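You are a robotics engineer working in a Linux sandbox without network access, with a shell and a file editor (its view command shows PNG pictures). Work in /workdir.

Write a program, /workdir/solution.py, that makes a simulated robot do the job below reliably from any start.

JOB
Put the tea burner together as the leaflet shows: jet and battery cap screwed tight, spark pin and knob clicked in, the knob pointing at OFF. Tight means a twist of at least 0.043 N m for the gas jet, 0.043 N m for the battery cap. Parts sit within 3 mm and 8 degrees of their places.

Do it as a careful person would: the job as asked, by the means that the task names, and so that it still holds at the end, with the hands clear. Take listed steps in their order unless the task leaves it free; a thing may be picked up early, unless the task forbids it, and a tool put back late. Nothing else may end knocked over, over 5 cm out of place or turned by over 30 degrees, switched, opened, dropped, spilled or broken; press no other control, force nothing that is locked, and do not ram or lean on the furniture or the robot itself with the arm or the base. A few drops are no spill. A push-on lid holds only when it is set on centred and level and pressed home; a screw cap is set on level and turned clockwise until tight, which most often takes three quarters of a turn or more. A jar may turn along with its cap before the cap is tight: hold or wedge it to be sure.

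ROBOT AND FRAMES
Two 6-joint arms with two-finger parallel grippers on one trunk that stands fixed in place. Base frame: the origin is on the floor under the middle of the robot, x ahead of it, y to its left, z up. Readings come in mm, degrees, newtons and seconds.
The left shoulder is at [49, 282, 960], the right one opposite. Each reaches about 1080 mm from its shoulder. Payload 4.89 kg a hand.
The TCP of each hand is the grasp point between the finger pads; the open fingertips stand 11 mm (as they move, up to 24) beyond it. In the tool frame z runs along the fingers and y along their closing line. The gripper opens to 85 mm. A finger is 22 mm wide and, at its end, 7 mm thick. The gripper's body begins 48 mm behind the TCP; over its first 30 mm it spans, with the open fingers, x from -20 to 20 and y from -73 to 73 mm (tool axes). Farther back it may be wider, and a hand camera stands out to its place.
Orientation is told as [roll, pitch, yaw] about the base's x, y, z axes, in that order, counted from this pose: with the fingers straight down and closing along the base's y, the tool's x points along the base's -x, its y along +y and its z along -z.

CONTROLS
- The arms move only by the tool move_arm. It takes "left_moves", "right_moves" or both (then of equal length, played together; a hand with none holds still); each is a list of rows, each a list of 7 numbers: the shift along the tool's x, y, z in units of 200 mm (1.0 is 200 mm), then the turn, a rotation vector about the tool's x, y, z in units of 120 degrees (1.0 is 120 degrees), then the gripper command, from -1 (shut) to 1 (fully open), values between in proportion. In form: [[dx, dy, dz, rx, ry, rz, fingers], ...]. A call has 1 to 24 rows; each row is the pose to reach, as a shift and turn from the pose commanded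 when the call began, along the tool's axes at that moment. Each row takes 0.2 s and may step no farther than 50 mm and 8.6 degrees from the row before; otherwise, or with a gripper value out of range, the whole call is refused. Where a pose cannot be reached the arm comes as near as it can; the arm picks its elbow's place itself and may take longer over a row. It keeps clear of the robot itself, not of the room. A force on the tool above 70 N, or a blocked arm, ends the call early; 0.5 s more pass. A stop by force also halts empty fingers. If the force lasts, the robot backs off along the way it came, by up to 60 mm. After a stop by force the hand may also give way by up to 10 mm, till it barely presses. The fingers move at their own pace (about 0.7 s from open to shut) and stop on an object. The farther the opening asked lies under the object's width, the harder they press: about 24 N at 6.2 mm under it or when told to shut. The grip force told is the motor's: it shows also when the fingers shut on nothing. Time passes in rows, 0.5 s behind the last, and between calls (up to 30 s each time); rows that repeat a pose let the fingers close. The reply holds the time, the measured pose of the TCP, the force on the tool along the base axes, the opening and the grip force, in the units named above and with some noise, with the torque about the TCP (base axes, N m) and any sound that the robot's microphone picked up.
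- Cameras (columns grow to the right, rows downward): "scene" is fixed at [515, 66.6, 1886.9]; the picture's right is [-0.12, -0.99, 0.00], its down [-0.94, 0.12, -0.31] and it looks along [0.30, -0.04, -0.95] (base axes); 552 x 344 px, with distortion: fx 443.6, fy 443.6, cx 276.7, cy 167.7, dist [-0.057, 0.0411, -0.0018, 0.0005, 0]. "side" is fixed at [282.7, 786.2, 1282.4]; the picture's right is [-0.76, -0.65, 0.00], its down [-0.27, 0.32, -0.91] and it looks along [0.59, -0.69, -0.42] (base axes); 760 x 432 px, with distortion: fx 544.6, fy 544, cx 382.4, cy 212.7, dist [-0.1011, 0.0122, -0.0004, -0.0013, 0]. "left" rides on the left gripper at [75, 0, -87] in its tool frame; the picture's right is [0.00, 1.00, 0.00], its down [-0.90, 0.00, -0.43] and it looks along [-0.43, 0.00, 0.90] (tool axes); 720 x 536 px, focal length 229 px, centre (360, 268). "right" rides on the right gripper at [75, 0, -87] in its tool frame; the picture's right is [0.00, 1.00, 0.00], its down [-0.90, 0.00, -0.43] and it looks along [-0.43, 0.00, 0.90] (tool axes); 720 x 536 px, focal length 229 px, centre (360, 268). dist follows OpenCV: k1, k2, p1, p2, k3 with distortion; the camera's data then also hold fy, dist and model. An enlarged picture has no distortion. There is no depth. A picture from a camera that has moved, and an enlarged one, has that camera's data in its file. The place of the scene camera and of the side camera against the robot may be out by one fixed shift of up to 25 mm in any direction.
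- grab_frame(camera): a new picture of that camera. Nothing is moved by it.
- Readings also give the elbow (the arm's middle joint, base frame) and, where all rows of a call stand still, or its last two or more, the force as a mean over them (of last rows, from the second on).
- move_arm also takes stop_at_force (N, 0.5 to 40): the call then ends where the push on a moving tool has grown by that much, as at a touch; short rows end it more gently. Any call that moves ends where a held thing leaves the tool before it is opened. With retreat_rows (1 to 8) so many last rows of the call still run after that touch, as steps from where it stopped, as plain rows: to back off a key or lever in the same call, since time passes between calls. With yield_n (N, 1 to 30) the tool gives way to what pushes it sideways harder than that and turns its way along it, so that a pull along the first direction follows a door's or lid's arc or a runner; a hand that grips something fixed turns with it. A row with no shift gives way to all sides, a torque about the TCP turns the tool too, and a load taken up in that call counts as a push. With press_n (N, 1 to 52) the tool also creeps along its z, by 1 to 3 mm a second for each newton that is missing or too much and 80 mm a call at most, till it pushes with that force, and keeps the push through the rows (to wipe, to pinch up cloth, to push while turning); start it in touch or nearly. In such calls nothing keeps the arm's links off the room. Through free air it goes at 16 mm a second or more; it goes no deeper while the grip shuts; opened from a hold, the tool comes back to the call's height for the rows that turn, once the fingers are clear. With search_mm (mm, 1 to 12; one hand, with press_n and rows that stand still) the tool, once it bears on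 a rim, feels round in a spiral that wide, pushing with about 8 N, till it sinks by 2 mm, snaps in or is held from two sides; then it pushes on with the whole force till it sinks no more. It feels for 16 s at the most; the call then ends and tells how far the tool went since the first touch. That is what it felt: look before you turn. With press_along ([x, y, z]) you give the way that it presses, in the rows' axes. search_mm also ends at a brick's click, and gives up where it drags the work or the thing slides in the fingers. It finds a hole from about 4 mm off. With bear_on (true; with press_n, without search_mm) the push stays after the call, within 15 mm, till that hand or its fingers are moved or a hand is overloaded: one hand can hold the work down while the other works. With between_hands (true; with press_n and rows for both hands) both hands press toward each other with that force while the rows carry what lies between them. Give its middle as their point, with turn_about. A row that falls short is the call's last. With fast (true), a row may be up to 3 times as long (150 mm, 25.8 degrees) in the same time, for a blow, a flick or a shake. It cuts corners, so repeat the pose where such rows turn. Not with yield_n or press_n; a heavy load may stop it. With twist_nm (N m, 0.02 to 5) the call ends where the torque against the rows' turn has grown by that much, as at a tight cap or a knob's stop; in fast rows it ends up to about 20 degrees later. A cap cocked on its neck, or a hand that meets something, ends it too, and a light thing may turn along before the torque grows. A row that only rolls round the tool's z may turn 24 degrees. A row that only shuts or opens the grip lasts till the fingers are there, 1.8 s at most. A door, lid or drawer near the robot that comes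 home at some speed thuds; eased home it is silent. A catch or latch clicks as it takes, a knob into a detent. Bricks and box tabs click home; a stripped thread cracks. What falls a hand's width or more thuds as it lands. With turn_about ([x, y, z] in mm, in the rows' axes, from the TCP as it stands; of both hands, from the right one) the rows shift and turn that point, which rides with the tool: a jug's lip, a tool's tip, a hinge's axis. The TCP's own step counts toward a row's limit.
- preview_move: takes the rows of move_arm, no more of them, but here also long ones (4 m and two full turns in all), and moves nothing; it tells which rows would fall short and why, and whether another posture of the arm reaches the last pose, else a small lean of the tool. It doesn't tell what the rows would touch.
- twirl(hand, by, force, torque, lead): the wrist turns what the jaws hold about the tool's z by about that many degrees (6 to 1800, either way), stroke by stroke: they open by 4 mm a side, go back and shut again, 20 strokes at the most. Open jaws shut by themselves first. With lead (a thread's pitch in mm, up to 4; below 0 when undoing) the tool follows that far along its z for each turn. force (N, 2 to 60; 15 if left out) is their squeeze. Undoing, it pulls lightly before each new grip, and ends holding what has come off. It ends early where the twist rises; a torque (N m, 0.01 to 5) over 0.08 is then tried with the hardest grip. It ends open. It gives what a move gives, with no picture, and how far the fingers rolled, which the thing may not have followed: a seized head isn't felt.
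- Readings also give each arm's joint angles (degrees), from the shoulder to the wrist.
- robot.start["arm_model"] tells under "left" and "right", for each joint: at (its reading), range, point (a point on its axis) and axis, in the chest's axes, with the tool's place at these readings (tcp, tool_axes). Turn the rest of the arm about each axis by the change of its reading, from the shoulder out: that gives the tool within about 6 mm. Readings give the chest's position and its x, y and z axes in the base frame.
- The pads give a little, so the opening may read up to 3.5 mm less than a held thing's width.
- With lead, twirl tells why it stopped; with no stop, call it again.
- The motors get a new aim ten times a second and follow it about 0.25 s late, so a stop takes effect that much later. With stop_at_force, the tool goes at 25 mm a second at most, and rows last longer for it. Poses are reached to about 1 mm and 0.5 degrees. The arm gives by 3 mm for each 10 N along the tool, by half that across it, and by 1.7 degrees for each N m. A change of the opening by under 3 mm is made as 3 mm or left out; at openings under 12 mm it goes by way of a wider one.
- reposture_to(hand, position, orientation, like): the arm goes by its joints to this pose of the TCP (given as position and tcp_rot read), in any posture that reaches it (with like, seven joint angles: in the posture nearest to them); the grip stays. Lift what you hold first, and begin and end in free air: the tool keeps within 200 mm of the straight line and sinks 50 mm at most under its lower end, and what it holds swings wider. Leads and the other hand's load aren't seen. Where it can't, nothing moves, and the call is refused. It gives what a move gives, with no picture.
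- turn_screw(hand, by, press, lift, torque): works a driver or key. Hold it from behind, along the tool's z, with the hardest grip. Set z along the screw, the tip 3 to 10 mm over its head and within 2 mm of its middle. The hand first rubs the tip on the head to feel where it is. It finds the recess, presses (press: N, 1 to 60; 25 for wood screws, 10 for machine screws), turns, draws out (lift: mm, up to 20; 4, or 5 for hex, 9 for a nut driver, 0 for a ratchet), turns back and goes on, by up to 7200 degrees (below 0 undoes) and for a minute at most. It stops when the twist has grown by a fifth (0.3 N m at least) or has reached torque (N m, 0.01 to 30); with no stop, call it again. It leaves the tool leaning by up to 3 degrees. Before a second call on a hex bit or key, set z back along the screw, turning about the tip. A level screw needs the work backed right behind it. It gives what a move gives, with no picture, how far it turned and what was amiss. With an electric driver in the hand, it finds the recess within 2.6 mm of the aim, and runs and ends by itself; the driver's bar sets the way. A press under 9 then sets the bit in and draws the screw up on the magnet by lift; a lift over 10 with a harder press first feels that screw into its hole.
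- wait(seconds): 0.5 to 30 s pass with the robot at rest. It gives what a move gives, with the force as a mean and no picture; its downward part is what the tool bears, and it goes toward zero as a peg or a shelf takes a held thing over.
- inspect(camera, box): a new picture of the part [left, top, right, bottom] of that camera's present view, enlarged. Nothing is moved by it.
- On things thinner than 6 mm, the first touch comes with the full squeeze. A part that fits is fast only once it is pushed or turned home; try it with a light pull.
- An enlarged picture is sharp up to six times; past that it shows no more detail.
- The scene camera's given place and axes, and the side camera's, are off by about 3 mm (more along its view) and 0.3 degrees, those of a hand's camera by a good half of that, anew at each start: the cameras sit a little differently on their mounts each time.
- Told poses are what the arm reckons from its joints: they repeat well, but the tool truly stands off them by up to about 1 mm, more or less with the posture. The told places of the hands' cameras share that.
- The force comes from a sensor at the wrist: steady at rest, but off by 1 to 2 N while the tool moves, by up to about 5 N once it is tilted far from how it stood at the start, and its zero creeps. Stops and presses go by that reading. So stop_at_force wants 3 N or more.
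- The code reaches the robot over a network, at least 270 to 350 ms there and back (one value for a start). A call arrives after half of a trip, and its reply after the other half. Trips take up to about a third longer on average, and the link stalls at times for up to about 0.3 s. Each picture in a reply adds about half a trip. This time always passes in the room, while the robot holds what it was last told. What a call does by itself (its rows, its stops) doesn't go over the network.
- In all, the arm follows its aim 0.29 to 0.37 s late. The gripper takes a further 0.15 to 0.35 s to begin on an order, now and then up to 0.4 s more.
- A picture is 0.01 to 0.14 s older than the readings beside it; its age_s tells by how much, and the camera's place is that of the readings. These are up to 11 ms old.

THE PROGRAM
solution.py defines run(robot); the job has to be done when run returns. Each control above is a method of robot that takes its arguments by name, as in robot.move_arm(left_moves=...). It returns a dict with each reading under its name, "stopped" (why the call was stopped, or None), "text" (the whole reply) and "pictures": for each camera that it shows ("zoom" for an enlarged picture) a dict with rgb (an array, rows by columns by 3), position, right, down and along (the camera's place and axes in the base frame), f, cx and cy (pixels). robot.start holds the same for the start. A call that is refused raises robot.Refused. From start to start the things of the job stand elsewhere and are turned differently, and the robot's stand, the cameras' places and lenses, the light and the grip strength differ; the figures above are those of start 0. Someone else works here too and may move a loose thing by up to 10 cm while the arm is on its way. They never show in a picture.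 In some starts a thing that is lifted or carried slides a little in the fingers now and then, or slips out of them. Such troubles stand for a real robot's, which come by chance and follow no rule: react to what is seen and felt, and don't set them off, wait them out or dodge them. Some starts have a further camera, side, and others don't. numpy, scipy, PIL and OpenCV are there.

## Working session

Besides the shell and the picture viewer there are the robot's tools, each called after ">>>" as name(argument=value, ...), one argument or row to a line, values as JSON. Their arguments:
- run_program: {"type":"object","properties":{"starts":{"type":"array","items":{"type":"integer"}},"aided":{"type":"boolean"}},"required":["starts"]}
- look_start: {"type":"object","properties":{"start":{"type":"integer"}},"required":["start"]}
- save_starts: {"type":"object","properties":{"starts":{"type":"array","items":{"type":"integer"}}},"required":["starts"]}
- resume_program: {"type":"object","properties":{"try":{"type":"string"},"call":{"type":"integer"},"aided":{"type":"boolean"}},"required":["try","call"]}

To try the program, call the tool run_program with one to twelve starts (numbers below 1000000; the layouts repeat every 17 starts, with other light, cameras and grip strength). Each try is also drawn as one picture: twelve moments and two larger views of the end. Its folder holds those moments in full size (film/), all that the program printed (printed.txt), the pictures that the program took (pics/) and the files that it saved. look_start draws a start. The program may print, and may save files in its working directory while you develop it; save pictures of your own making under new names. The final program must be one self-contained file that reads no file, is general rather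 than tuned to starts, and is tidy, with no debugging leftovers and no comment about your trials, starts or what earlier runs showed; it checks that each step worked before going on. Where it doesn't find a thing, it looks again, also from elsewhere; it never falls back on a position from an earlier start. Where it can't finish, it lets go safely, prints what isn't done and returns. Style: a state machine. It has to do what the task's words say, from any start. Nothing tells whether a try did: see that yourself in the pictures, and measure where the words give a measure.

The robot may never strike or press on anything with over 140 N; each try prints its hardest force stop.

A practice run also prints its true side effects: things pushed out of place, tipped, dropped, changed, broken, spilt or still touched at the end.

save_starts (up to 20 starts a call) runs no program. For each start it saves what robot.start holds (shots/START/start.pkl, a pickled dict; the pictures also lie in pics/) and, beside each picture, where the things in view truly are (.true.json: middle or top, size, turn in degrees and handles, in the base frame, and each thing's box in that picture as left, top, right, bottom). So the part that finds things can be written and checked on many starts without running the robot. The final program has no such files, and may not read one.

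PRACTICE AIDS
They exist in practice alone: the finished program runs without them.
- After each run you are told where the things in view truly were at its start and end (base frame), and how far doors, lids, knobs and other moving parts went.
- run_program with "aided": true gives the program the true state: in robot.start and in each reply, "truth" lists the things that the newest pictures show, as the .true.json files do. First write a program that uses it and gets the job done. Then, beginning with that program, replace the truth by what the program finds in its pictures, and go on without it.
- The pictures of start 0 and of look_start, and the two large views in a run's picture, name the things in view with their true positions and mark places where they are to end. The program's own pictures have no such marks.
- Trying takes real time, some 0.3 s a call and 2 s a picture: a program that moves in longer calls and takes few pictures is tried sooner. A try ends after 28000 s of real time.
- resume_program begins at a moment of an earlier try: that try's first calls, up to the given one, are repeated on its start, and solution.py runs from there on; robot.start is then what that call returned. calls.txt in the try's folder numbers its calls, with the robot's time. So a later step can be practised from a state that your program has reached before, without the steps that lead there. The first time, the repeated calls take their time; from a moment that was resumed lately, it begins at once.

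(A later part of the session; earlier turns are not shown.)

```bash
cd /workdir/dev; cat p9_job.py
```

```text
# ---------------------------------------------------------------- the job

USUAL_TABLE = 740.0
LOOKOUTS = ((780, 250), (780, 130), (780, 390), (700, 250))
SEEN, GLIMPSED = 0.4, 0.25
TWIST = 0.1
NUDGE = 36.0
PATIENCE = 12


class Job:
    """The state machine. Each state does one thing, checks it, and returns the next state."""

    def __init__(self, robot):
        self.readings = Readings(robot)
        self.hands = [Hand(self.readings, name) for name in ('left', 'right')]
        self.table, self.table_felt = USUAL_TABLE, False
        self.poses, self.ground, self.colours = {}, None, {}
        self.todo, self.done = list(PARTS), []
        self.block_shift = np.zeros(3)
        self.move = self.held = None
        self.begin_step()

    def begin_step(self):
        self.setbacks, self.bumps, self.dead_ends, self.misses = [], [], [], 0
        self.lost_at, self.placed = None, False

    # What is known

    @property
    def part(self):
        return self.move.part

    @property
    def hand(self):
        return self.move.hand

    def clouds(self, *without):
        return [moved(pose, SHAPES[name].points) for name, pose in self.poses.items() if name not in without]

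    def relief(self, *without):
        return Relief(self.table, self.clouds(*without) + ([self.ground.clutter] if self.ground else []), self.bumps)

    def clues(self, hand, view, near):
        known = {name: pose for name, pose in self.poses.items() if name != self.todo[0]}
        return Clues(view, self.colours[hand.name], self.ground, known, near)

    def neighbours(self, name, reach):
        """The loose things within reach of a thing, the nearest first."""
        room = Relief(self.table, [moved(self.poses[name], SHAPES[name].points)]).room
        gaps = {other: room(moved(pose, SHAPES[other].points[::7])).min()
                for other, pose in self.poses.items() if other not in (name, 'body', *self.done)}
        return sorted((other for other in gaps if gaps[other] < reach), key=gaps.get)

    def update(self, name, pose):
        """Notes a thing's pose; the fitted parts go along with the body."""
        for fitted in self.done if name == 'body' else ():
            self.poses[fitted] = pose @ inv(self.poses['body']) @ self.poses[fitted]
        self.poses[name] = pose

    def track(self, name, view, reach, in_front=NO_POINTS):
        """Corrects the place of the body or a fitted part by a picture. Returns whether it was seen."""
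        before, focus = self.poses[name], self.seat(PARTS[self.todo[0]])
        view = view.toward(focus, self.clouds(name) + [in_front])
        turning = {} if name in PARTS and PARTS[name].symmetry == ROUND else {'c': reach / 5}
        pose, score = fit_shape([view], SHAPES[name], before, motions_of(x=reach, y=reach, **turning, z=0.3), 2, focus[:3, 3])
        debug.fitted(view, 'mate' if reach < 5 else 'wide', name, pose, score, before) #DBG
        if score > GLIMPSED:
            self.update(name, raised(pose, (before - pose)[2, 3]))
        return score > GLIMPSED

    def seat(self, part):
        """Where a part belongs, going by where its mate is."""
        seat = self.poses['body'] @ part.seat
        if part.mate != 'body':
            seat[:2, 3] = self.poses[part.mate][:2, 3]
        return seat

    def seated(self, part, pose):
        """Whether a part in this pose is in its place."""
        error = inv(self.seat(part)) @ pose
        off = moved(error, part.shape.middle) - part.shape.middle
        askew = wrap(heading(error[:3, 0]), 360 / len(part.symmetry)) if part.keyed else 0.0
        return norm(off[:2]) < 3 and abs(off[2]) < 3 and tilt_of(error) < 7 and abs(askew) < 6

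    def bare_spots(self, near, count, part=None):
        """Places on the table with room for a part or else for the shut fingers, each with its cost."""
        spots = self.ground.spots
        if part:
            room = self.relief(part.name).room(spots) - max(breadth(part.shape.at(rest)) for rest in part.rests) / 2
        else:
            room = self.relief().room(spots) - 2 * PAD
        costs = np.linalg.norm(spots - near[:2, 3], axis=1) / 250 + np.maximum(70 - room, 0) / 25
        costs[room < 15] = np.inf
        for _ in range(count):
            if np.isfinite(costs).any():
                spot = spots[costs.argmin()]
                yield spot, costs.min()
                costs[np.linalg.norm(spots - spot, axis=1) < 90] = np.inf

    def rests(self, part, near):
        """Poses on the bare table in which a part can be put down, each with its cost."""
        rest = part.rests[-1] if tilt_of(near) > 45 else np.eye(4)
        yaws = ROUND if tilt_of(rest) > 45 else range(0, 360 // len(part.symmetry), 15)
        return [(shift(*spot, self.table) @ turn(z=yaw) @ rest, cost) for spot, cost in self.bare_spots(near, 6, part) for yaw in yaws]

    def holding(self):
        return self.held is not None and abs(self.hand.opening - self.move.grip.width) < min(5, self.move.grip.width / 2)

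    def height(self):
        """How far the held part is over its target."""
        return (self.hand.pose @ self.held - self.move.target)[2, 3]

    def load(self, hand):
        """Points of what a hand carries, in the tool's frame."""
        if self.held is None or hand is not self.hand:
            return NO_POINTS
        points = self.part.shape.points
        return moved(self.held, points[::len(points) // 600 + 1])

    def park(self, *working):
        """Takes the idle hands well out of the way."""
        for hand in sorted(self.hands, key=lambda hand: -hand.side * hand.pose[1, 3]):
            spot = shift(420, hand.side * 600, self.table + 260) @ turn(z=hand.side * 30) @ FINGERS_DOWN
            if hand not in working and norm((hand.pose - spot)[:3, 3]) > 30:
                hand.travel(spot, self.relief(), opening=WIDE_OPEN)

    def adopt(self, moves):
        """Takes up the first of these moves that the arm can make."""
        for move in moves:
            hand, relief = move.hand, self.relief(move.part.name)
            self.park(hand)
            source, target = move.source @ move.grip.tool, move.target @ move.grip.tool
            fetch = hand.route(hand.pose, source, relief, fast=True) if self.held is None else [hand.pose]
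            if hand.can_follow(fetch + hand.route(fetch[-1], target, relief, fast=True)):
                self.move = move
                debug.planned(move) #DBG
                return True
        return False

    def setback(self, trouble, remedy):
        """The state that deals with a trouble, unless this step has had too many."""
        self.setbacks.append(trouble)
        debug.say('SETBACK', self.todo[0], trouble, '->', remedy.__name__) #DBG
        return remedy if len(self.setbacks) <= PATIENCE else self.give_up

    def try_again(self, trouble):
        """Offers the held part to its seat anew: as before, then turned otherwise, then with another grip."""
        tries = self.setbacks.count(trouble)
        if tries:
            self.bumps.append(self.move.target @ inv(self.held))
        return self.setback(trouble, (self.carry, self.aim, self.put_down)[tries % 3])

    # Finding things

    def survey(self):
        """Looks over the whole table with both hands' cameras; after a miss, from elsewhere."""
        x, y = LOOKOUTS[self.misses % len(LOOKOUTS)]
        for hand in sorted(self.hands, key=lambda hand: hand.side * hand.pose[1, 3]):
            lookout = shift(x, hand.side * y, self.table + 425) @ turn(y=-10) @ FINGERS_DOWN
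            hand.travel(lookout, self.relief(), self.load(hand), None if len(self.load(hand)) else WIDE_OPEN)
        if self.held is not None and not self.holding():
            return self.setback('it slipped out of the fingers', self.let_go)
        views = []
        for hand in self.hands:
            middle = hand.pose[1, 3]
            views.append(hand.look(lattice(585, 1210, middle - 330, middle + 330, self.table, self.table, 700), 0))
            views[-1].fingers = np.vstack([views[-1].fingers, moved(hand.pose, self.load(hand))])
        survey, part = Survey(views, self.table, self.poses), PARTS[self.todo[0]]
        survey.find(['body'])
        if 'body' not in survey.poses:
            self.misses += 1
            return self.setback('the body was not found', self.survey)
        if 'body' not in self.poses or rows_between(self.poses['body'], survey.poses['body'], 6, 2) > 1:
            self.update('body', survey.poses['body'])
        for name in self.done:
            survey.accept(name, self.poses[name])
        loose = [name for name in ('block', *self.todo) if self.held is None or name != self.part.name]
        survey.find(loose)
        debug.surveyed(views, survey) #DBG
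        self.poses.update({name: survey.poses[name] for name in loose if name in survey.poses})
        self.colours = {hand.name: chart.colour for hand, chart in zip(self.hands, survey.charts)}
        if self.ground is None or (self.lost_at is None and set(loose) <= set(survey.poses)):
            self.ground = Ground(survey)
        if self.lost_at is None and self.misses < 2 and not set(loose) <= set(self.poses):
            self.misses += 1
            return self.survey
        if not self.table_felt:
            return self.feel_table
        if self.held is not None:
            return self.aim
        if self.lost_at is not None:
            zones = [(self.lost_at, 90 + 25 * self.misses, 60000)]
            zones += [(survey.poses[part.name][:3, 3], 15, 5000)] if part.name in survey.poses else []
            clues = [self.clues(hand, view, np.append(self.lost_at[:2], self.table + 30)) for hand, view in zip(self.hands, views)]
            self.poses[part.name] = hunt(clues, part.shape, self.relief(part.name), zones, self.dead_ends[-2:])[0]
            debug.say('LEAD', part.name, self.poses[part.name]) #DBG
            return self.search
        if part.name not in self.poses:
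            self.misses += 1
            return self.setback('it was not found', self.survey)
        return self.choose

    def search(self):
        """Looks from two sides at where the next part may be, and works out how it lies."""
        part, relief = PARTS[self.todo[0]], self.relief()
        lead, clues = self.poses[part.name], []
        place = moved(lead, part.shape.middle)
        hand = max(self.hands, key=lambda hand: hand.side * place[1])
        self.park(hand)
        for side in (-1, 1):
            yaw = math.degrees(hand.bearing(place)) + side * (40, 20, 60)[self.misses % 3]
            spot = hand.within_reach(shift(*place) @ turn(z=yaw) @ turn(y=-10) @ FINGERS_DOWN, 70)
            lift = max(relief.overlap(spot, np.vstack([gripper_points(round(WIDE_OPEN), 4), HOUSING]), ROOMY) + 35, 100)
            hand.travel(hand.within_reach(raised(spot, lift)), relief, opening=WIDE_OPEN)
            clues.append(self.clues(hand, hand.look(moved(lead, some(part.shape.points, 500)), 25 + breadth(part.shape) / 8), place))
        pose, score = make_out(clues, part, self.relief(part.name), lead)
        debug.fitted(clues[-1].view, 'made out', part.name, pose, score, lead) #DBG
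        if self.placed:
            self.track('body', hand.look(), 8)
        if score > GLIMPSED and (self.placed or not part.proud) and self.seated(part, pose):
            self.poses[part.name] = self.seat(part)
            return self.next_step
        if score < SEEN:
            del self.poses[part.name]
            self.dead_ends.append(place)
            self.misses += 1
            return self.setback('it was not found again', self.survey)
        self.poses[part.name], self.lost_at = pose, None
        return self.choose

    def feel_table(self):
        """Learns the table's height by a light touch on a bare spot; a surprise is checked elsewhere."""
        hand = self.hands[1]
        touches = [shift(*spot, self.table + tip_reach(SHUT)) @ FINGERS_DOWN for spot, _ in self.bare_spots(hand.pose, 8)]
        touches = [touch for touch in touches if hand.posture(raised(touch, 60))[0] > 40]
        touch = touches[self.misses % len(touches)] if touches else None
        self.park(hand)
        if touch is None or hand.travel(raised(touch, 40), self.relief(), opening=SHUT):
            self.misses += 1
            return self.setback('the table could not be felt', self.survey)
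        hand.play(paced([hand.pose, raised(touch, 6)], 4) + paced([raised(touch, 6), raised(touch, -25)], 1.5), stop_at_force=4)
        error = (hand.pose - touch)[2, 3]
        debug.say('TABLE', error, touch) #DBG
        hand.rise(40)
        self.table += error
        self.poses = {name: raised(pose, error) for name, pose in self.poses.items()}
        self.table_felt = abs(error) < 4
        if not self.table_felt:
            self.misses += 1
            return self.setback('the table was not at the height supposed', self.survey)
        return self.choose

    # Taking a part

    def choose(self):
        """Picks the hand and the grip for the next part."""
        part = PARTS[self.todo[0]]
        if part.name not in self.poses:
            return self.survey
        pose, relief = self.poses[part.name], self.relief(part.name)
        if self.adopt(plan_moves(self.hands, part, pose, self.seat(part), relief, self.rests(part, pose))):
            return self.approach
        fallen = tilt_of(pose) > 45 and all(tilt_of(rest) < 45 for rest in part.rests)
        if fallen and self.adopt(plan_righting(self.hands, part, pose, relief, list(self.bare_spots(pose, 3, part)))):
            return self.approach
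        return self.make_room

    def make_room(self):
        """Plans to set a neighbour a little aside that keeps the fingers from the next part."""
        part, moves = PARTS[self.todo[0]], []
        pose = self.poses[part.name]
        away = Relief(self.table, [moved(pose, part.shape.points)]).room
        for name in self.neighbours(part.name, 45):
            other, relief = PARTS.get(name, BLOCK), self.relief(name)
            picks = cheapest(ways_to_take(self.hands, other, self.poses[name], relief), 6)
            in_the_way = any(ways_to_take(self.hands, part, pose, self.relief(part.name, name)))
            for step in np.vstack([circle(NUDGE, 0, 9), circle(NUDGE * 0.6, 0, 9)]):
                rest = shift(*step - self.block_shift * (other is BLOCK)) @ self.poses[name]
                points = moved(rest, other.shape.points[::7])
                room, inland = relief.room(points).min(), np.linalg.norm(self.ground.spots - rest[:2, 3], axis=1).min(initial=99) < 30
                if room > 4 and inland and norm((rest - self.poses[name])[:3, 3]) > 10:
                    cost = 20 * (not in_the_way) - min(away(points).min(), 40) / 4 - min(room, 12) / 3
                    moves += [to_rest(pick, rest, relief, cost) for pick in picks]
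        self.misses += 1
        return self.setback('no grip on it is free', self.approach if self.adopt(cheapest(moves, 12)) else self.survey)

    def approach(self):
        """Hovers over the part and takes a close look at it and its neighbours."""
        part, hand, move = self.part, self.hand, self.move
        relief, tool = self.relief(), move.source @ move.grip.tool
        lift = max(relief.overlap(tool, gripper_points(round(move.grip.opening), 4), ROOMY) + 15, 30)
        if hand.travel(hand.within_reach(raised(tool, lift)), relief, opening=move.grip.opening):
            return self.setback('the hand did not get to it', self.survey)
        view = hand.look(moved(move.source, part.shape.points[::20]), 22)
        pose, score = settle(view, part.name, self.poses[part.name], 9, self.clouds(part.name))
        debug.fitted(view, 'seen', part.name, pose, score, self.poses[part.name]) #DBG
        if score < SEEN:
            trouble = 'it was not where it had been'
            if trouble in self.setbacks and part.name == self.todo[0]:
                self.lost_at = moved(move.source, part.shape.middle)
                self.misses += 1
            return self.setback(trouble, self.survey)
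        self.poses[part.name] = pose
        for name in self.neighbours(part.name, 25):
            near, score = settle(view, name, self.poses[name], 6, self.clouds(name), trust_turn=True)
            debug.fitted(view, 'neighbour', name, near, score, self.poses[name]) #DBG
            if score > SEEN:
                self.poses[name] = near
        planned = move.source
        move.source = min((pose @ turn(z=a) for a in part.symmetry), key=lambda p: norm(turn_of(inv(planned) @ p)))
        change = rows_between(tool, move.source @ move.grip.tool, 1.5, 3)
        free = np.isfinite(strain(hand, move.source[None] @ move.grip.tool, move.grip, self.relief(part.name))[0])
        if change > 8 or (change > 1 and not free):
            return self.setback('it lay otherwise than it had seemed', self.choose)
        return self.pick

    def pick(self):
        """Grips the part; one that sits on its seat already is first tried with a light pull."""
        part, hand, move = self.part, self.hand, self.move
        tool = move.source @ move.grip.tool
        above = raised(tool, min((hand.pose - tool)[2, 3], 25))
        hand.go(above, tool, stop_at_force=8)
        if norm((hand.pose - tool)[:3, 3]) > 2.5:
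            hand.rise(40)
            self.bumps.append(tool)
            return self.setback('something was in the way of the fingers', self.choose)
        hand.set_fingers(SHUT)
        self.held = shift(*(inv(hand.pose) @ tool)[:3, 3] * [1, 0, 1]) @ inv(move.grip.tool)
        if not self.holding():
            return self.setback('the fingers did not close on it', self.let_go)
        del self.poses[part.name]
        self.placed = False
        if part.proud and norm((move.source - self.seat(part))[:3, 3]) < 6 and hand.push(8, 8):
            move.target, move.final = raised(move.source, (self.seat(part) - move.source)[2, 3]), True
            return self.unscrew if part.pitch else self.turn_home if part.keyed else self.click
        return self.carry

    # Putting it in its place

    def as_held(self):
        """The present move, with the grip as it has turned out."""
        return replace(self.move, cost=0.0, grip=replace(self.move.grip, tool=inv(self.held)))

    def aim(self):
        """Chooses anew where to take the held part: to its seat if the present grip allows, else to the table."""
        moves = [to_seat(self.as_held(), self.seat(self.part), self.relief())] if self.part.name == self.todo[0] else []
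        return self.carry if self.adopt(cheapest(moves, 1)) else self.put_down

    def put_down(self):
        """Finds a place on the table for the held part."""
        move, relief = self.as_held(), self.relief()
        moves = [to_rest(move, rest, relief, cost) for rest, cost in self.rests(self.part, move.source)]
        if self.part is BLOCK or not self.adopt(cheapest(moves, 12)):
            self.move = replace(move, target=move.source, final=False, tipping=False)
        return self.carry

    def carry(self):
        hand, move = self.hand, self.move
        height = self.part.entry + 12 if move.final else 15
        short = hand.travel(hand.within_reach(raised(move.target, height) @ inv(self.held), 2), self.relief(), self.load(hand))
        if not self.holding():
            return self.setback('it slipped out of the fingers', self.let_go)
        if short:
            return self.setback('the hand did not get there with it', self.put_down)
        return self.sight if move.final else self.lower

    def sight(self):
        """Measures the held part and its mate in one picture."""
        part, hand, move = self.part, self.hand, self.move
        expected = hand.pose @ self.held
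        outline = part.shape.points[::20]
        view = hand.look(np.vstack([moved(expected, outline), moved(move.target, outline), moved(move.target, circle(30, 0, 10))]))
        pinch = moved(hand.pose, [0, 0, tip_reach(move.grip.width) - 5])
        taken = move.source @ move.grip.tool
        level = expected @ inv(move.source) @ turn(z=heading(taken[:3, 1]) - 90)
        close = view.toward(expected)
        pose, score = fit_shape([close], part.shape, expected, motions_of(level, x=1.5, b=3, z=0.5, y=0.4, a=2, c=2), 2, pinch)
        debug.fitted(view, 'held', part.name, pose, score, expected) #DBG
        slid, better = fit_shape([close], part.shape, expected, motions_of(hand.pose, x=9, z=9, b=16, y=0.5, a=3, c=3), 3, pinch)
        debug.say('   loose', slid, better, (slid - pose)[:3, 3]) #DBG
        if better > score + 0.1:
            pose, score = slid, better
            debug.fitted(view, 'slid', part.name, pose, score, expected) #DBG
        if score < GLIMPSED:
            return self.setback('it could not be made out in the fingers', self.put_down)
        self.held = inv(hand.pose) @ pose
        before, in_front = self.seat(part), moved(pose, part.shape.points)
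        if not self.track('body', hand.look(), 8, in_front):
            return self.setback('the body was not where it had been', self.survey)
        if not self.track(part.mate, view, 2, in_front) and part.mate != 'body':
            return self.setback(f'the {part.mate} was not where it had been', self.survey)
        move.target = self.seat(part) @ inv(before) @ move.target
        return self.lower

    def lower(self):
        """Lowers the part till it touches, and feels for the way in if that is too early."""
        part, hand, move = self.part, self.hand, self.move
        tool = move.target @ inv(self.held)
        entry, proud = (part.entry, part.proud) if move.final else (2, 0)
        over, near = raised(tool, entry + 5), raised(tool, min(entry, 8) + 1)
        self.readings.heard = ''
        hand.go(over)
        touched = hand.play(paced([over, near], 3) + paced([near, raised(tool, -9)], 1.6), stop_at_force=5)
        debug.say('LOWERED', touched, 'height', self.height(), 'off', (hand.pose @ self.held - move.target)[:2, 3]) #DBG
        if not self.holding():
            return self.setback('it slipped out of the fingers', self.let_go)
        if not move.final:
            return self.release
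        if self.height() > proud + 1.8:
            hand.feel_round()
            debug.say('SEARCHED height', self.height(), 'off', (hand.pose @ self.held - move.target)[:2, 3]) #DBG
        if self.height() > proud + 1.8:
            return self.try_again('it did not go down to its seat')
        return self.screw if part.pitch else self.click if part.proud else self.release

    def click(self):
        """Pushes the part straight down, harder each time, till it snaps in or bears a light pull."""
        hand = self.hand
        for force in (20, 32):
            hand.push(-self.height() - 0.8 * force - 4, force)
            debug.say('PRESSED height', self.height(), self.readings.heard) #DBG
            if 'snap' in self.readings.heard:
                return self.release
            if self.height() > 3:
                break
        before = self.height()
        if before < 1.5 and hand.push(7, 5) and self.height() < before + 1:
            return self.release
        return self.try_again('it did not click in')

    def turn_home(self):
        """Turns a knob that is fast on its stem to where it should point."""
        move = self.move
        error = turn(z=heading((self.seat(self.part) @ inv(move.target))[:3, 0]))
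        move.target = turned_about(move.target, move.target[:3, 3], error)
        self.hand.play(paced([self.hand.pose, move.target @ inv(self.held)], angle=3), twist_nm=3 * TWIST)
        return self.click

    def wind(self, amount, torque):
        """Turns the held part clockwise, or back for an amount below zero, stroke by stroke.

        Returns how far it went, and whether the twist rose by the torque twice in a row.
        """
        part, hand, move = self.part, self.hand, self.move
        way, start = math.copysign(1, amount), min(self.height(), part.proud)
        axis, home = move.target[:3, 3], move.target @ inv(self.held)
        turned, angle, stopped, tight = 0.0, 0.0, False, False

        def tool(at, done):
            height = np.clip(start - way * (0.7 + part.pitch * done / 360), 0, part.proud + 1)
            return raised(turned_about(home, axis, turn(z=-way * at)), height)

        angles = np.arange(-360, 361, 5)
        barred = angles[~np.isfinite(strain(hand, np.array([tool(a, 0) for a in angles]), move.grip, self.relief()))]
        first, last = barred[barred < -10].max(initial=-320) + 5, barred[barred > 10].min(initial=320) - 5
        step = 360 / len(part.symmetry)
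        debug.say('SWEEP', first, last) #DBG
        while turned < abs(amount) and last - first >= step + 20 and not tight:
            if last - angle < (20 if stopped else 5):
                back = angle - (angle - first) // step * step
                hand.set_fingers(move.grip.opening)
                hand.play([tool(a, turned) for a in (*np.arange(angle, back, -15)[1:], back, back)], fast=True)
                hand.set_fingers(SHUT)
                angle = back
                if abs(hand.opening - move.grip.width) > 3:
                    break
            confirming, goal = stopped, min(last, angle + 20) if stopped else last
            path = np.linspace(angle, goal, math.ceil((goal - angle) / (2 if confirming else 7.5)) + 1)[1:]
            stopped = hand.play([tool(a, turned + a - angle) for a in path], twist_nm=torque)
            reached = last + 15 - (last + 15 + way * (heading(hand.pose[:3, 1]) - heading(home[:3, 1]))) % 360
            turned, angle, tight = turned + reached - angle, reached, stopped and confirming
            debug.say('STROKE', stopped, 'angle', angle, 'turned', turned, 'height', self.height()) #DBG
        move.target = move.target @ turn(z=-way * angle)
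        return turned, tight

    def screw(self):
        """Screws the part on till it is tight, which must not be long before the thread's end."""
        length = 360 * self.part.turns
        turned, tight = self.wind(length + 720, TWIST)
        debug.say('TIGHT', self.part.name, tight, turned, self.height()) #DBG
        if not self.holding():
            return self.setback('it came off its thread', self.let_go)
        if tight and turned > length - 240:
            return self.release
        return self.setback('it sat askew on its thread' if tight else 'it did not come tight', self.unscrew)

    def unscrew(self):
        """Takes the part off its thread for a fresh start."""
        self.wind(-360 * self.part.turns - 90, 5 * TWIST)
        if not self.holding():
            return self.setback('it came off its thread', self.let_go)
        if self.hand.push(8, 8):
            return self.setback('it stuck on its thread', self.unscrew)
        return self.try_again('it had to be unscrewed')

    def release(self):
        hand, move = self.hand, self.move
        self.poses[self.part.name], self.held, self.placed = move.target, None, move.final
        self.block_shift += (move.target - move.source)[:3, 3] * (self.part is BLOCK)
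        hand.set_fingers(move.grip.opening)
        hand.rise(45)
        if move.tipping:
            self.lost_at = move.target[:3, 3]
        return self.check if move.final else self.setback('it had to be gripped anew', self.search if move.tipping else self.choose)

    def check(self):
        """Looks whether the part sits in its place; in doubt, it is looked at from two more sides."""
        part, hand, move = self.part, self.hand, self.move
        view = hand.look(moved(move.target, part.shape.points[::20]), 15).toward(move.target, self.clouds(part.name))
        turning = {} if part.symmetry == ROUND else {'c': 30 if part.pitch else 8}
        pose, score = fit_shape([view], part.shape, move.target, motions_of(x=4, y=4, **turning, z=2, a=3, b=3), 2 + len(turning))
        debug.fitted(view, 'check', part.name, pose, score, move.target) #DBG
        if score > SEEN and self.seated(part, pose):
            return self.next_step
        self.lost_at = move.target[:3, 3]
        return self.setback('it was not seen in its place', self.search)

    def next_step(self):
        self.done.append(self.todo.pop(0))
        self.begin_step()
        return self.choose if self.todo else self.finish

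    # Troubles, and the end

    def let_go(self):
        """Opens a hand that has lost its part, and backs off to look again."""
        if self.part.name == self.todo[0]:
            self.lost_at = moved(self.hand.pose @ self.held, self.part.shape.middle)
        self.held = None
        self.hand.set_fingers(self.move.grip.opening)
        self.hand.rise(45)
        return self.survey

    def give_up(self):
        """Sets down what is held: on the bare table if that works, else where it is."""
        if self.holding():
            fast = self.move.final and self.height() < self.part.entry and self.hand.push(8, 8)
            if not fast and len(self.setbacks) == PATIENCE + 1:
                return self.put_down
            self.hand.push(self.table - self.hand.pose[2, 3], 4)
            self.let_go()
        return self.finish

    def finish(self):
        if self.todo:
            print(f'Stopped at the {self.todo[0]}: {self.setbacks[PATIENCE]}. Not done: {", ".join(self.todo)}.')
        else:
            print('The tea burner is put together.')
        self.park()
        debug.verdict(self) #DBG


def run(robot):
    job = Job(robot)
    state = job.survey
    while state:
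        debug.entered(job, state) #DBG
        state = state()
```

```bash
cd /workdir/dev; cat p1_geometry.py p2_shapes.py p3_parts.py p4_vision.py
```

```text
"""Puts the tea burner together as its leaflet shows.

Lengths are in mm, angles in degrees, and a pose is a 4 x 4 matrix in the base frame.
"""
import copy
import functools
import math
from dataclasses import dataclass, replace

import cv2
import numpy as np
from scipy.spatial.transform import Rotation

# ---------------------------------------------------------------- poses

UP = np.array([0.0, 0.0, 1.0])
FINGERS_DOWN = np.diag([-1.0, 1.0, -1.0, 1.0])
NO_POINTS = np.zeros((0, 3))


def shift(x=0.0, y=0.0, z=0.0):
    pose = np.eye(4)
    pose[:3, 3] = x, y, z
    return pose


def turn(x=0.0, y=0.0, z=0.0):
    """The pose turned by this rotation vector."""
    pose = np.eye(4)
    pose[:3, :3] = cv2.Rodrigues(np.radians([x, y, z]).astype(float))[0]
    return pose


def turn_of(pose):
    return np.degrees(Rotation.from_matrix(pose[:3, :3]).as_rotvec())


def inv(pose):
    return np.linalg.inv(pose)


def moved(pose, points):
    return np.asarray(points, float) @ pose[:3, :3].T + pose[:3, 3]


def riding(poses, points):
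    """The points as each of the poses carries them."""
    return points @ np.swapaxes(poses[..., :3, :3], -1, -2) + poses[..., None, :3, 3]


def turned_about(pose, point, rotation):
    return shift(*point) @ rotation @ shift(*-np.asarray(point, float)) @ pose


def norm(vector):
    return float(np.linalg.norm(vector))


def unit(vectors):
    vectors = np.asarray(vectors, float)
    return vectors / (np.linalg.norm(vectors, axis=-1, keepdims=True) + 1e-12)


def some(items, count):
    """At most so many of the items, evenly spread."""
    return np.asarray(items)[np.linspace(0, len(items) - 1, min(count, len(items))).round().astype(int)]


def wrap(angle, period=360.0):
    return (angle + period / 2) % period - period / 2


def heading(vector):
    return math.degrees(math.atan2(vector[1], vector[0]))


def angle_between(a, b):
    return math.degrees(math.acos(np.clip(unit(a) @ unit(b), -1.0, 1.0)))


def tilt_of(pose):
    return angle_between(pose[:3, 2], UP)


def swing(a, b):
    """The shortest turn that takes direction a to direction b."""
    axis = np.cross(a, b)
    if norm(axis) < 1e-9:
        axis = np.cross(a, [0.6, 0.8, 0.0])
    return turn(*unit(axis) * angle_between(a, b))


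# ---------------------------------------------------------------- shapes

TABLE, BLACK, GREY, YELLOW, RED, BLUE = range(6)


class Shape:
    """A solid as surface points with their paint, sharp edges, and round walls.

    An edge point is four vectors: its place, its tangent and the normals of the faces that meet there.
    """

    def __init__(self, *pieces):
        self.points = np.zeros((0, 3))
        self.paint = np.zeros(0, int)
        self.edges = np.zeros((0, 4, 3))
        self.walls = []
        for piece in pieces:
            self.add(piece.points, piece.paint, piece.edges, piece.walls)

    def add(self, points=(), paint=0, edges=(), walls=()):
        points = np.reshape(points, (-1, 3))
        self.points = np.vstack([self.points, points])
        self.paint = np.concatenate([self.paint, np.broadcast_to(paint, len(points))])
        self.edges = np.vstack([self.edges, np.reshape(edges, (-1, 4, 3))])
        self.walls += list(walls)
        return self

    @property
    def middle(self):
        return (self.points.min(0) + self.points.max(0)) / 2

    def at(self, pose):
        walls = [(pose @ frame, a, b) for frame, a, b in self.walls]
        return Shape().add(moved(pose, self.points), self.paint, moved_edges(pose, self.edges), walls)

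    def around(self, *angles):
        return Shape(*[self.at(turn(z=a)) for a in angles])

    def where(self, keep):
        on_face = keep(self.points)
        return Shape().add(self.points[on_face], self.paint[on_face], self.edges[keep(self.edges[:, 0])], self.walls)

    def outline(self, eye):
        """The edges that face the eye, with the sides of the round walls."""
        facing = (self.edges[:, 2:] * unit(eye - self.edges[:, :1])).sum(2).max(1) > 0
        edges = [self.edges[facing]]
        for frame, (r0, z0), (r1, z1) in self.walls:
            ex, ey, ez = moved(inv(frame), eye)
            cosine = (r0 + (r1 - r0) * (ez - z0) / (z1 - z0)) / max(math.hypot(ex, ey), 1e-6)
            for side in (-1, 1) if abs(cosine) < 1 else ():
                bearing = turn(z=heading([ex, ey]) + side * math.degrees(math.acos(cosine)))
                normal = [z1 - z0, 0, r0 - r1]
                edges.append(moved_edges(frame @ bearing, edge_line([r0, 0, z0], [r1, 0, z1], normal, normal)))
        return np.vstack(edges)


def moved_edges(pose, edges):
    edges = edges @ pose[:3, :3].T
    edges[:, 0] += pose[:3, 3]
    return edges


def spaced(a, b, step):
    a, b = np.asarray(a, float), np.asarray(b, float)
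    count = max(1, math.ceil(norm(b - a) / step))
    return a + np.outer((np.arange(count) + 0.5) / count, b - a)


def edge_line(a, b, *normals):
    return np.stack(np.broadcast_arrays(spaced(a, b, 0.8), unit(np.subtract(b, a)), *unit(normals)), 1)


def circle(radius, z, step):
    a = np.linspace(0, 2 * np.pi, max(8, math.ceil(2 * np.pi * radius / step)), endpoint=False)
    return np.stack([radius * np.cos(a), radius * np.sin(a), np.full(len(a), float(z))], 1)


def lathe(paint, *profile, step=0.7):
    """A profile of (radius, height) corners turned round z; an outer wall runs upward."""
    shape = Shape()
    faces = {}
    for a, b in zip(profile, profile[1:]):
        shape.add(np.vstack([circle(r, z, step) for r, z in [a, *spaced(a, b, step), b]]), paint)
        if b[1] > a[1] + 1.5:
            shape.add(walls=[(np.eye(4), a, b)])
        for corner in (a, b):
            faces.setdefault(corner, []).append(unit([b[1] - a[1], a[0] - b[0]]))
    for (r, z), normals in faces.items():
        if r > 0:
            rim = circle(r, z, 0.8)
            outward = unit(rim * [1, 1, 0])
            sides = [n[0] * outward + n[1] * UP for n in (normals[0], normals[-1])]
            shape.add(edges=np.stack([rim, np.cross(UP, outward), *sides], 1))
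    return shape


def prism(paint, corners, z0, z1, step=0.7, upright_edges=True):
    """A convex outline, counterclockwise, drawn up from z0 to z1."""
    shape = Shape()
    corners = np.array(corners, float)
    ends = np.roll(corners, -1, 0)
    normals = unit(np.cross(np.pad(ends - corners, ((0, 0), (0, 1))), UP))
    spans = [spaced([a], [b], step)[:, 0] for a, b in zip(corners.min(0), corners.max(0))]
    face = np.stack(np.meshgrid(*spans), -1).reshape(-1, 2)
    heights = np.linspace(z0, z1, math.ceil((z1 - z0) / step) + 1)
    for a, b, normal, before in zip(corners, ends, normals, np.roll(normals, 1, 0)):
        face = face[(face - a) @ normal[:2] <= 0]
        side = np.vstack([a, spaced(a, b, step)])
        shape.add(np.column_stack([np.tile(side, (len(heights), 1)), np.repeat(heights, len(side))]), paint)
        shape.add(edges=edge_line((*a, z0), (*b, z0), normal, -UP))
        shape.add(edges=edge_line((*a, z1), (*b, z1), normal, UP))
        if upright_edges:
            shape.add(edges=edge_line((*a, z0), (*a, z1), normal, before))
    for z in (z0, z1):
        shape.add(np.column_stack([face, np.full(len(face), float(z))]), paint)
    return shape


def box(paint, x0, x1, y0, y1, z0, z1, step=0.7):
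    return prism(paint, [(x0, y0), (x1, y0), (x1, y1), (x0, y1)], z0, z1, step)


def soft_box(paint, x, y, z0, z1, radius):
    """A box round the z axis whose edges are rounded, so that only its outline shows."""
    shape = Shape()
    x, y, z1 = x - radius, y - radius, z1 - radius
    for a, b, c in radius * np.vstack([np.eye(3), [0.55] * 3]):
        shape.add(box(paint, -x - a, x + a, -y - b, y + b, z0, z1 + c).points, paint)
    corners = np.array([(x, y, z1), (-x, y, z1), (-x, -y, z1), (x, -y, z1)])
    for corner, following in zip(corners, np.roll(corners, 1, 0)):
        for end in (following, [*corner[:2], z0 + radius]):
            shape.add(walls=[(shift(*corner) @ swing(UP, end - corner), (radius, 0), (radius, norm(end - corner)))])
    return shape


def hexagon(across_flats):
    return [moved(turn(z=a), [across_flats / math.sqrt(3), 0, 0])[:2] for a in range(30, 390, 60)]


def rounded(x0, x1, y0, y1, radius):
    middles = [(x1 - radius, y1 - radius), (x0 + radius, y1 - radius),
               (x0 + radius, y0 + radius), (x1 - radius, y0 + radius)]
    return [moved(shift(*m) @ turn(z=90 * k + a), [radius, 0, 0])[:2]
            for k, m in enumerate(middles) for a in (0, 30, 60, 90)]


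# ---------------------------------------------------------------- the things of the job
# Each shape stands on z = 0. The body's origin is under its burner, and x points to its back.

DECK = 70.0
PIN_SOCKET = (36.0, 0.0)
VALVE = (-133.0, -60.0)
BATTERY_TUBE = (-133.0, 65.0)
DIAGONALS = (45, 135, 225, 315)

BODY = Shape(
    prism(GREY, rounded(-169.3, 100.7, -115, 115, 12.5), 8, DECK, 1.4, upright_edges=False),
    lathe(YELLOW, (6, 0), (6, 27), (0, 27)).at(shift(100, -70, 32) @ turn(y=90)),
    Shape(
        lathe(GREY, (15.9, 0), (15.9, 2.2), (15.1, 3), (9, 3)),
        lathe(YELLOW, (9, 3), (9, 12.2), (8.2, 13), (2.8, 13), (2.8, 16.5), (2, 18.3), (0, 18.3)),
        lathe(BLACK, (6.5, 0.6), (6.5, 8.3), (3.2, 8.3), (2.3, 7.4)).at(shift(*PIN_SOCKET)),
        lathe(GREY, (7.8, 0), (7.8, 4.8), (5.3, 4.9), (4.4, 4)).at(shift(78)).around(*DIAGONALS),
        lathe(GREY, (8, 0), (8, 7.3), (7.1, 8.3), (3, 8.3)).at(shift(*VALVE)),
        lathe(YELLOW, (3, 8.3), (3, 19), (2.1, 20.2), (0, 20.2)).at(shift(*VALVE)),
        lathe(BLACK, (10.5, 0), (10.5, 12), (8.8, 12), (7.8, 11), (7.8, 0)).at(shift(*BATTERY_TUBE)),
    ).at(shift(z=DECK)))

SHAPES = {
    'body': BODY,
    'gas jet': Shape(
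        prism(YELLOW, hexagon(14.2), 0, 10), prism(YELLOW, hexagon(9.6), 10, 11.5).where(lambda p: p[:, 2] > 11.4),
        Shape().add(edges=edge_line((7.1, 4.1, 10), (4.8, 2.8, 11.5), UP, UP)).around(*range(0, 360, 60)),
        lathe(BLACK, (0.7, 11.5), (0, 11.5))),
    'drip ring': Shape(
        lathe(GREY, (53, 0), (63.5, 5.5), (65.5, 16), (63.2, 16), (61.3, 8), (52.4, 2.4), (16.8, 2.4))
        .where(lambda p: np.hypot(p[:, 0] - PIN_SOCKET[0], p[:, 1]) > 7.3),
        lathe(GREY, (7.3, 2.4), (7.2, 2.4)).at(shift(*PIN_SOCKET))),
    'spark pin': Shape(
        lathe(GREY, (0, 0), (1.75, 0), (1.75, 7), (5, 7), (5, 32), (4, 33), (1, 33), (1, 39), (0, 39))),
    'burner cup': lathe(GREY, (9.5, 0), (15, 0), (15, 11.5), (29, 22), (29, 33), (26, 33), (25, 32), (25, 25), (9.5, 25), (9.5, 0)),
    'flame ring': lathe(YELLOW, (18, 0), (24.4, 0), (24.4, 6), (29, 6), (29, 16), (19, 16), (18, 15), (18, 0)),
    'burner cap': lathe(BLACK, (0, 0), (17.2, 0), (17.2, 6), (27, 6), (27, 11), (0, 12)),
    'pan support': Shape(
        lathe(BLACK, (74.5, 9), (81.5, 9), (81.5, 16), (74.5, 16), (74.5, 9)),
        Shape(lathe(BLACK, (0, 0), (3.3, 0), (3.3, 9)).at(shift(78)), box(BLACK, 73, 83, -2.5, 2.5, 16, 52),
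              box(BLACK, 37.5, 83, -2.5, 2.5, 52, 64)).around(*DIAGONALS)),
    'trivet': Shape(
        lathe(GREY, (45, 7), (52, 7), (52, 13), (45, 13), (45, 7)),
        box(GREY, 15.5, 51, -2.3, 2.3, 11, 21).around(0, 90, 180, 270),
        Shape(box(GREY, 45, 52, 3.5, 8, 0, 7), box(GREY, 45, 52, -8, -3.5, 0, 7)).around(*DIAGONALS)),
    'knob collar': lathe(RED, (8.5, 0), (24, 0), (24, 8), (9.3, 8), (8.5, 7), (8.5, 0)),
    'gas knob': Shape(lathe(BLACK, (0, 0), (19, 0), (19, 8), (0, 8)), soft_box(BLACK, 18.8, 5.8, 8, 25.4, 2.8),
                      box(GREY, 3, 17, -1.5, 1.5, 26, 26.1)),
    'battery': Shape(lathe(BLUE, (0, 0), (7.1, 0), (7.1, 34)), lathe(YELLOW, (7.1, 34), (7.1, 49), (2.7, 49)),
                     lathe(GREY, (2.7, 49), (2.7, 50), (0, 50))),
    'battery cap': lathe(BLACK, (0, 19), (11, 19), (11, 0.8), (11.8, 0), (15, 0), (15, 22), (13, 24), (0, 24)),
    'block': Shape(box(YELLOW, -50, 50, -25, 25, 0, 22).where(lambda p: np.hypot(p[:, 0] + 26, p[:, 1]) > 7.5),
                   lathe(YELLOW, (7.6, 22), (7.5, 22)).at(shift(-26)), lathe(YELLOW, (2.5, 22), (2.4, 22)).at(shift(26))),
}


# ---------------------------------------------------------------- fitting shapes to pictures

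class View:
    """A picture with its camera; the camera's x is right, y is down and z is along."""

    def __init__(self, picture, camera, fingers=NO_POINTS):
        self.rgb = np.ascontiguousarray(picture['rgb'])
        self.height, self.width = self.rgb.shape[:2]
        self.focal = float(picture['f'])
        self.centre = np.array([picture['cx'] - 0.5, picture['cy'] - 0.5])
        if camera is None: #DBG
            camera = np.eye(4); camera[:3, :3] = np.array([picture['right'], picture['down'], picture['along']], float).T; camera[:3, 3] = picture['position'] #DBG
        self.axes, self.eye = camera[:3, :3].T, camera[:3, 3]
        self.tone = np.log(cv2.GaussianBlur(self.rgb.astype(np.float32), (0, 0), 0.8) + 20)
        self.fingers = fingers
        self.cell, self.screen = 1.0, 1e6

    def project(self, points):
        """Pixels and depths of points."""
        local = (points - self.eye) @ self.axes.T
        depth = np.maximum(local[..., 2], 1.0)
        return self.centre + self.focal * local[..., :2] / depth[..., None], depth

    def inside(self, pixels, margin=0):
        return np.all((pixels >= margin) & (pixels <= [self.width - 1 - margin, self.height - 1 - margin]), -1)

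    def depth_map(self, cloud, fatten):
        pixels, depth = self.project(cloud)
        keep = self.inside(pixels) & (depth > 1)
        columns, rows = (pixels[keep] / self.cell).astype(int).T
        nearest = np.full((int(self.height / self.cell) + 1, int(self.width / self.cell) + 1), 1e6, np.float32)
        np.minimum.at(nearest, (rows, columns), depth[keep].astype(np.float32))
        return cv2.erode(nearest, np.ones((2 * fatten + 1,) * 2, np.uint8))

    def toward(self, pose, past=()):
        """This view, made ready to look at a thing that the fingers and the clouds may hide."""
        view = copy.copy(self)
        view.cell = float(np.clip(self.focal / self.project(pose[:3, 3])[1], 1.0, 20.0))
        view.screen = np.minimum(view.depth_map(self.fingers, 2), view.depth_map(np.vstack([NO_POINTS, *past]), 1))
        return view

    def shows(self, points, solid):
        """Which points are in the picture, and hidden neither by the solid nor by anything else."""
        pixels, depth = self.project(points)
        nearest = np.minimum(self.depth_map(solid, 0), self.screen)
        columns, rows = np.clip((pixels / self.cell).astype(int), 0, np.subtract(nearest.shape[::-1], 1)).T
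        return self.inside(pixels, 4) & (depth < nearest[rows, columns] + 1.5)

    def visible_edges(self, shape, pose):
        edges = moved_edges(pose, shape.outline(moved(inv(pose), self.eye)))
        edges = edges[np.abs((unit(edges[:, 0] - self.eye) * edges[:, 1]).sum(1)) < 0.95]
        return edges[self.shows(edges[:, 0] + 1.2 * unit(edges[:, 2] + edges[:, 3]), moved(pose, shape.points))]


class EdgeScan:
    """The strength of the picture's edges along the normal of each visible model edge."""

    def __init__(self, view, edges, pivot, motions, reach):
        points, tangents = edges[:, 0], edges[:, 1]
        pixels, depth = view.project(points)
        along = (view.project(points + 0.1 * tangents)[0] - pixels) * 10
        normals = unit(along)[:, ::-1] * [1, -1]
        self.scale = view.focal / np.median(depth)
        self.step = max(0.5, self.scale / 8)
        self.half = int(reach * self.scale / self.step) + 8
        self.offsets = np.arange(-self.half, self.half + 1) * self.step
        grid = (pixels[:, None] + self.offsets[None, :, None] * normals[:, None]).astype(np.float32)
        tone = cv2.remap(view.tone, grid[..., 0], grid[..., 1], cv2.INTER_LINEAR, borderMode=cv2.BORDER_REPLICATE)
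        lag = max(1, round(1.0 / self.step))
        slope = np.linalg.norm(np.roll(tone, -lag, 1) - np.roll(tone, lag, 1), axis=2)
        slope[:, :lag] = slope[:, -lag:] = 0
        side = 3 * lag
        ridge = np.maximum(slope - 0.5 * np.minimum(np.roll(slope, side, 1), np.roll(slope, -side, 1)), 0)
        self.strength = (ridge ** 2 / (ridge ** 2 + 0.15 ** 2)).astype(np.float32)
        peak = (slope > np.roll(slope, 1, 1)) & (slope >= np.roll(slope, -1, 1))
        before, after = np.roll(slope, 1, 1), np.roll(slope, -1, 1)
        self.peak_weight = self.strength * peak
        self.peak_at = self.offsets + self.step * peak * (after - before) / (2 * np.maximum(2 * slope - before - after, 1e-6))
        velocity = [m[:3] + np.cross(np.radians(m[3:]), points - pivot) for m in motions]
        self.gain = np.stack([((view.project(points + 0.05 * v)[0] - pixels) * normals).sum(1) * 20 for v in velocity], 1)

    def scores(self, trials, blur):
        """Mean edge strength for each row of trial motions."""
        width = 2 * int(blur * self.scale / self.step) + 1
        strength = cv2.blur(cv2.dilate(self.peak_weight, np.ones((1, width), np.uint8)), (width, 1))
        at = np.clip(np.rint(trials @ self.gain.T / self.step).astype(int) + self.half, 0, 2 * self.half)
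        return strength[np.arange(len(strength)), at].mean(1)

    def pull(self, motion, softness):
        """For each edge point, how firmly and to what offset the picture draws it."""
        sigma = max(softness * self.scale, 0.6)
        weight = self.peak_weight * np.exp(-0.5 * ((self.peak_at - (self.gain @ motion)[:, None]) / sigma) ** 2)
        total = weight.sum(1)
        return total / (total + 0.15) / sigma ** 2, (weight * self.peak_at).sum(1) / (total + 1e-9), total


def motions_of(frame=np.eye(4), **spreads):
    """Free motions along (x, y, z) and about (a, b, c) a frame's axes, each as long as its expected size."""
    rows = np.zeros((len(spreads), 6))
    for row, (name, spread) in zip(rows, spreads.items()):
        k = 'xyzabc'.index(name)
        row[k // 3 * 3:k // 3 * 3 + 3] = frame[:3, k % 3] * spread
    return rows


def fit_shape(views, shape, pose, motions, search=0, pivot=None, most=700):
    """Moves a shape by the free motions till its edges lie on the pictures'.

    The first `search` motions are tried over their whole range before all are refined.
    Returns the pose and the share of the visible edges that the pictures bear out.
    """
    pivot = moved(pose, shape.points.mean(0)) if pivot is None else pivot
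    radius = np.linalg.norm(moved(pose, shape.edges[:, 0]) - pivot, axis=1).mean()
    travel = np.linalg.norm(motions[:, :3], axis=1) + np.radians(np.linalg.norm(motions[:, 3:], axis=1)) * radius
    total = np.zeros(len(motions))

    def posed(amounts):
        motion = amounts @ motions
        return shift(*motion[:3]) @ turned_about(pose, pivot, turn(*motion[3:]))

    def scan(reach):
        seen = [(view, view.visible_edges(shape, posed(total))) for view in views]
        return [EdgeScan(view, some(edges, most), pivot + (total @ motions)[:3], motions, reach)
                for view, edges in seen if len(edges) >= 20]

    span = 1.0
    while search and span * travel[:search].max() > 0.8:
        scans = scan(span * norm(travel[:search]))
        if not scans:
            return pose, 0.0
        count = {1: 12, 2: 12, 3: 7}.get(search, 3)
        grain = max(span * travel[:search].max() / count, 0.4)
        axes = [np.linspace(-span, span, 2 * math.ceil(span * t / grain) + 1) for t in travel[:search]]
        trials = np.stack(np.meshgrid(*axes), -1).reshape(-1, search)
        trials = np.pad(trials, ((0, 0), (0, len(motions) - search)))
        score = np.mean([edges.scores(trials, grain * 0.6) for edges in scans], 0) - 0.01 * ((trials + total) ** 2).sum(1)
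        total += trials[score.argmax()]
        span *= 0.35 if grain > 0.4 else 0.0
    for softness in ((0.8, 0.5), (0.35, 0.25)):
        scans = scan(3.0)
        if not scans:
            return pose, 0.0
        step, gain = np.zeros(len(motions)), np.vstack([edges.gain for edges in scans])
        for soft in np.repeat(softness, 8):
            weight, target, _ = np.hstack([edges.pull(step, soft) for edges in scans])
            weight *= min(1.0, 40 * len(scans) / len(weight))
            step = np.linalg.solve(gain.T @ (gain * weight[:, None]) + np.eye(len(motions)), gain.T @ (weight * target) - total)
        total += step
    return posed(total), float(np.minimum(np.hstack([edges.pull(step, 0.4)[2] for edges in scans]), 1).mean())
```

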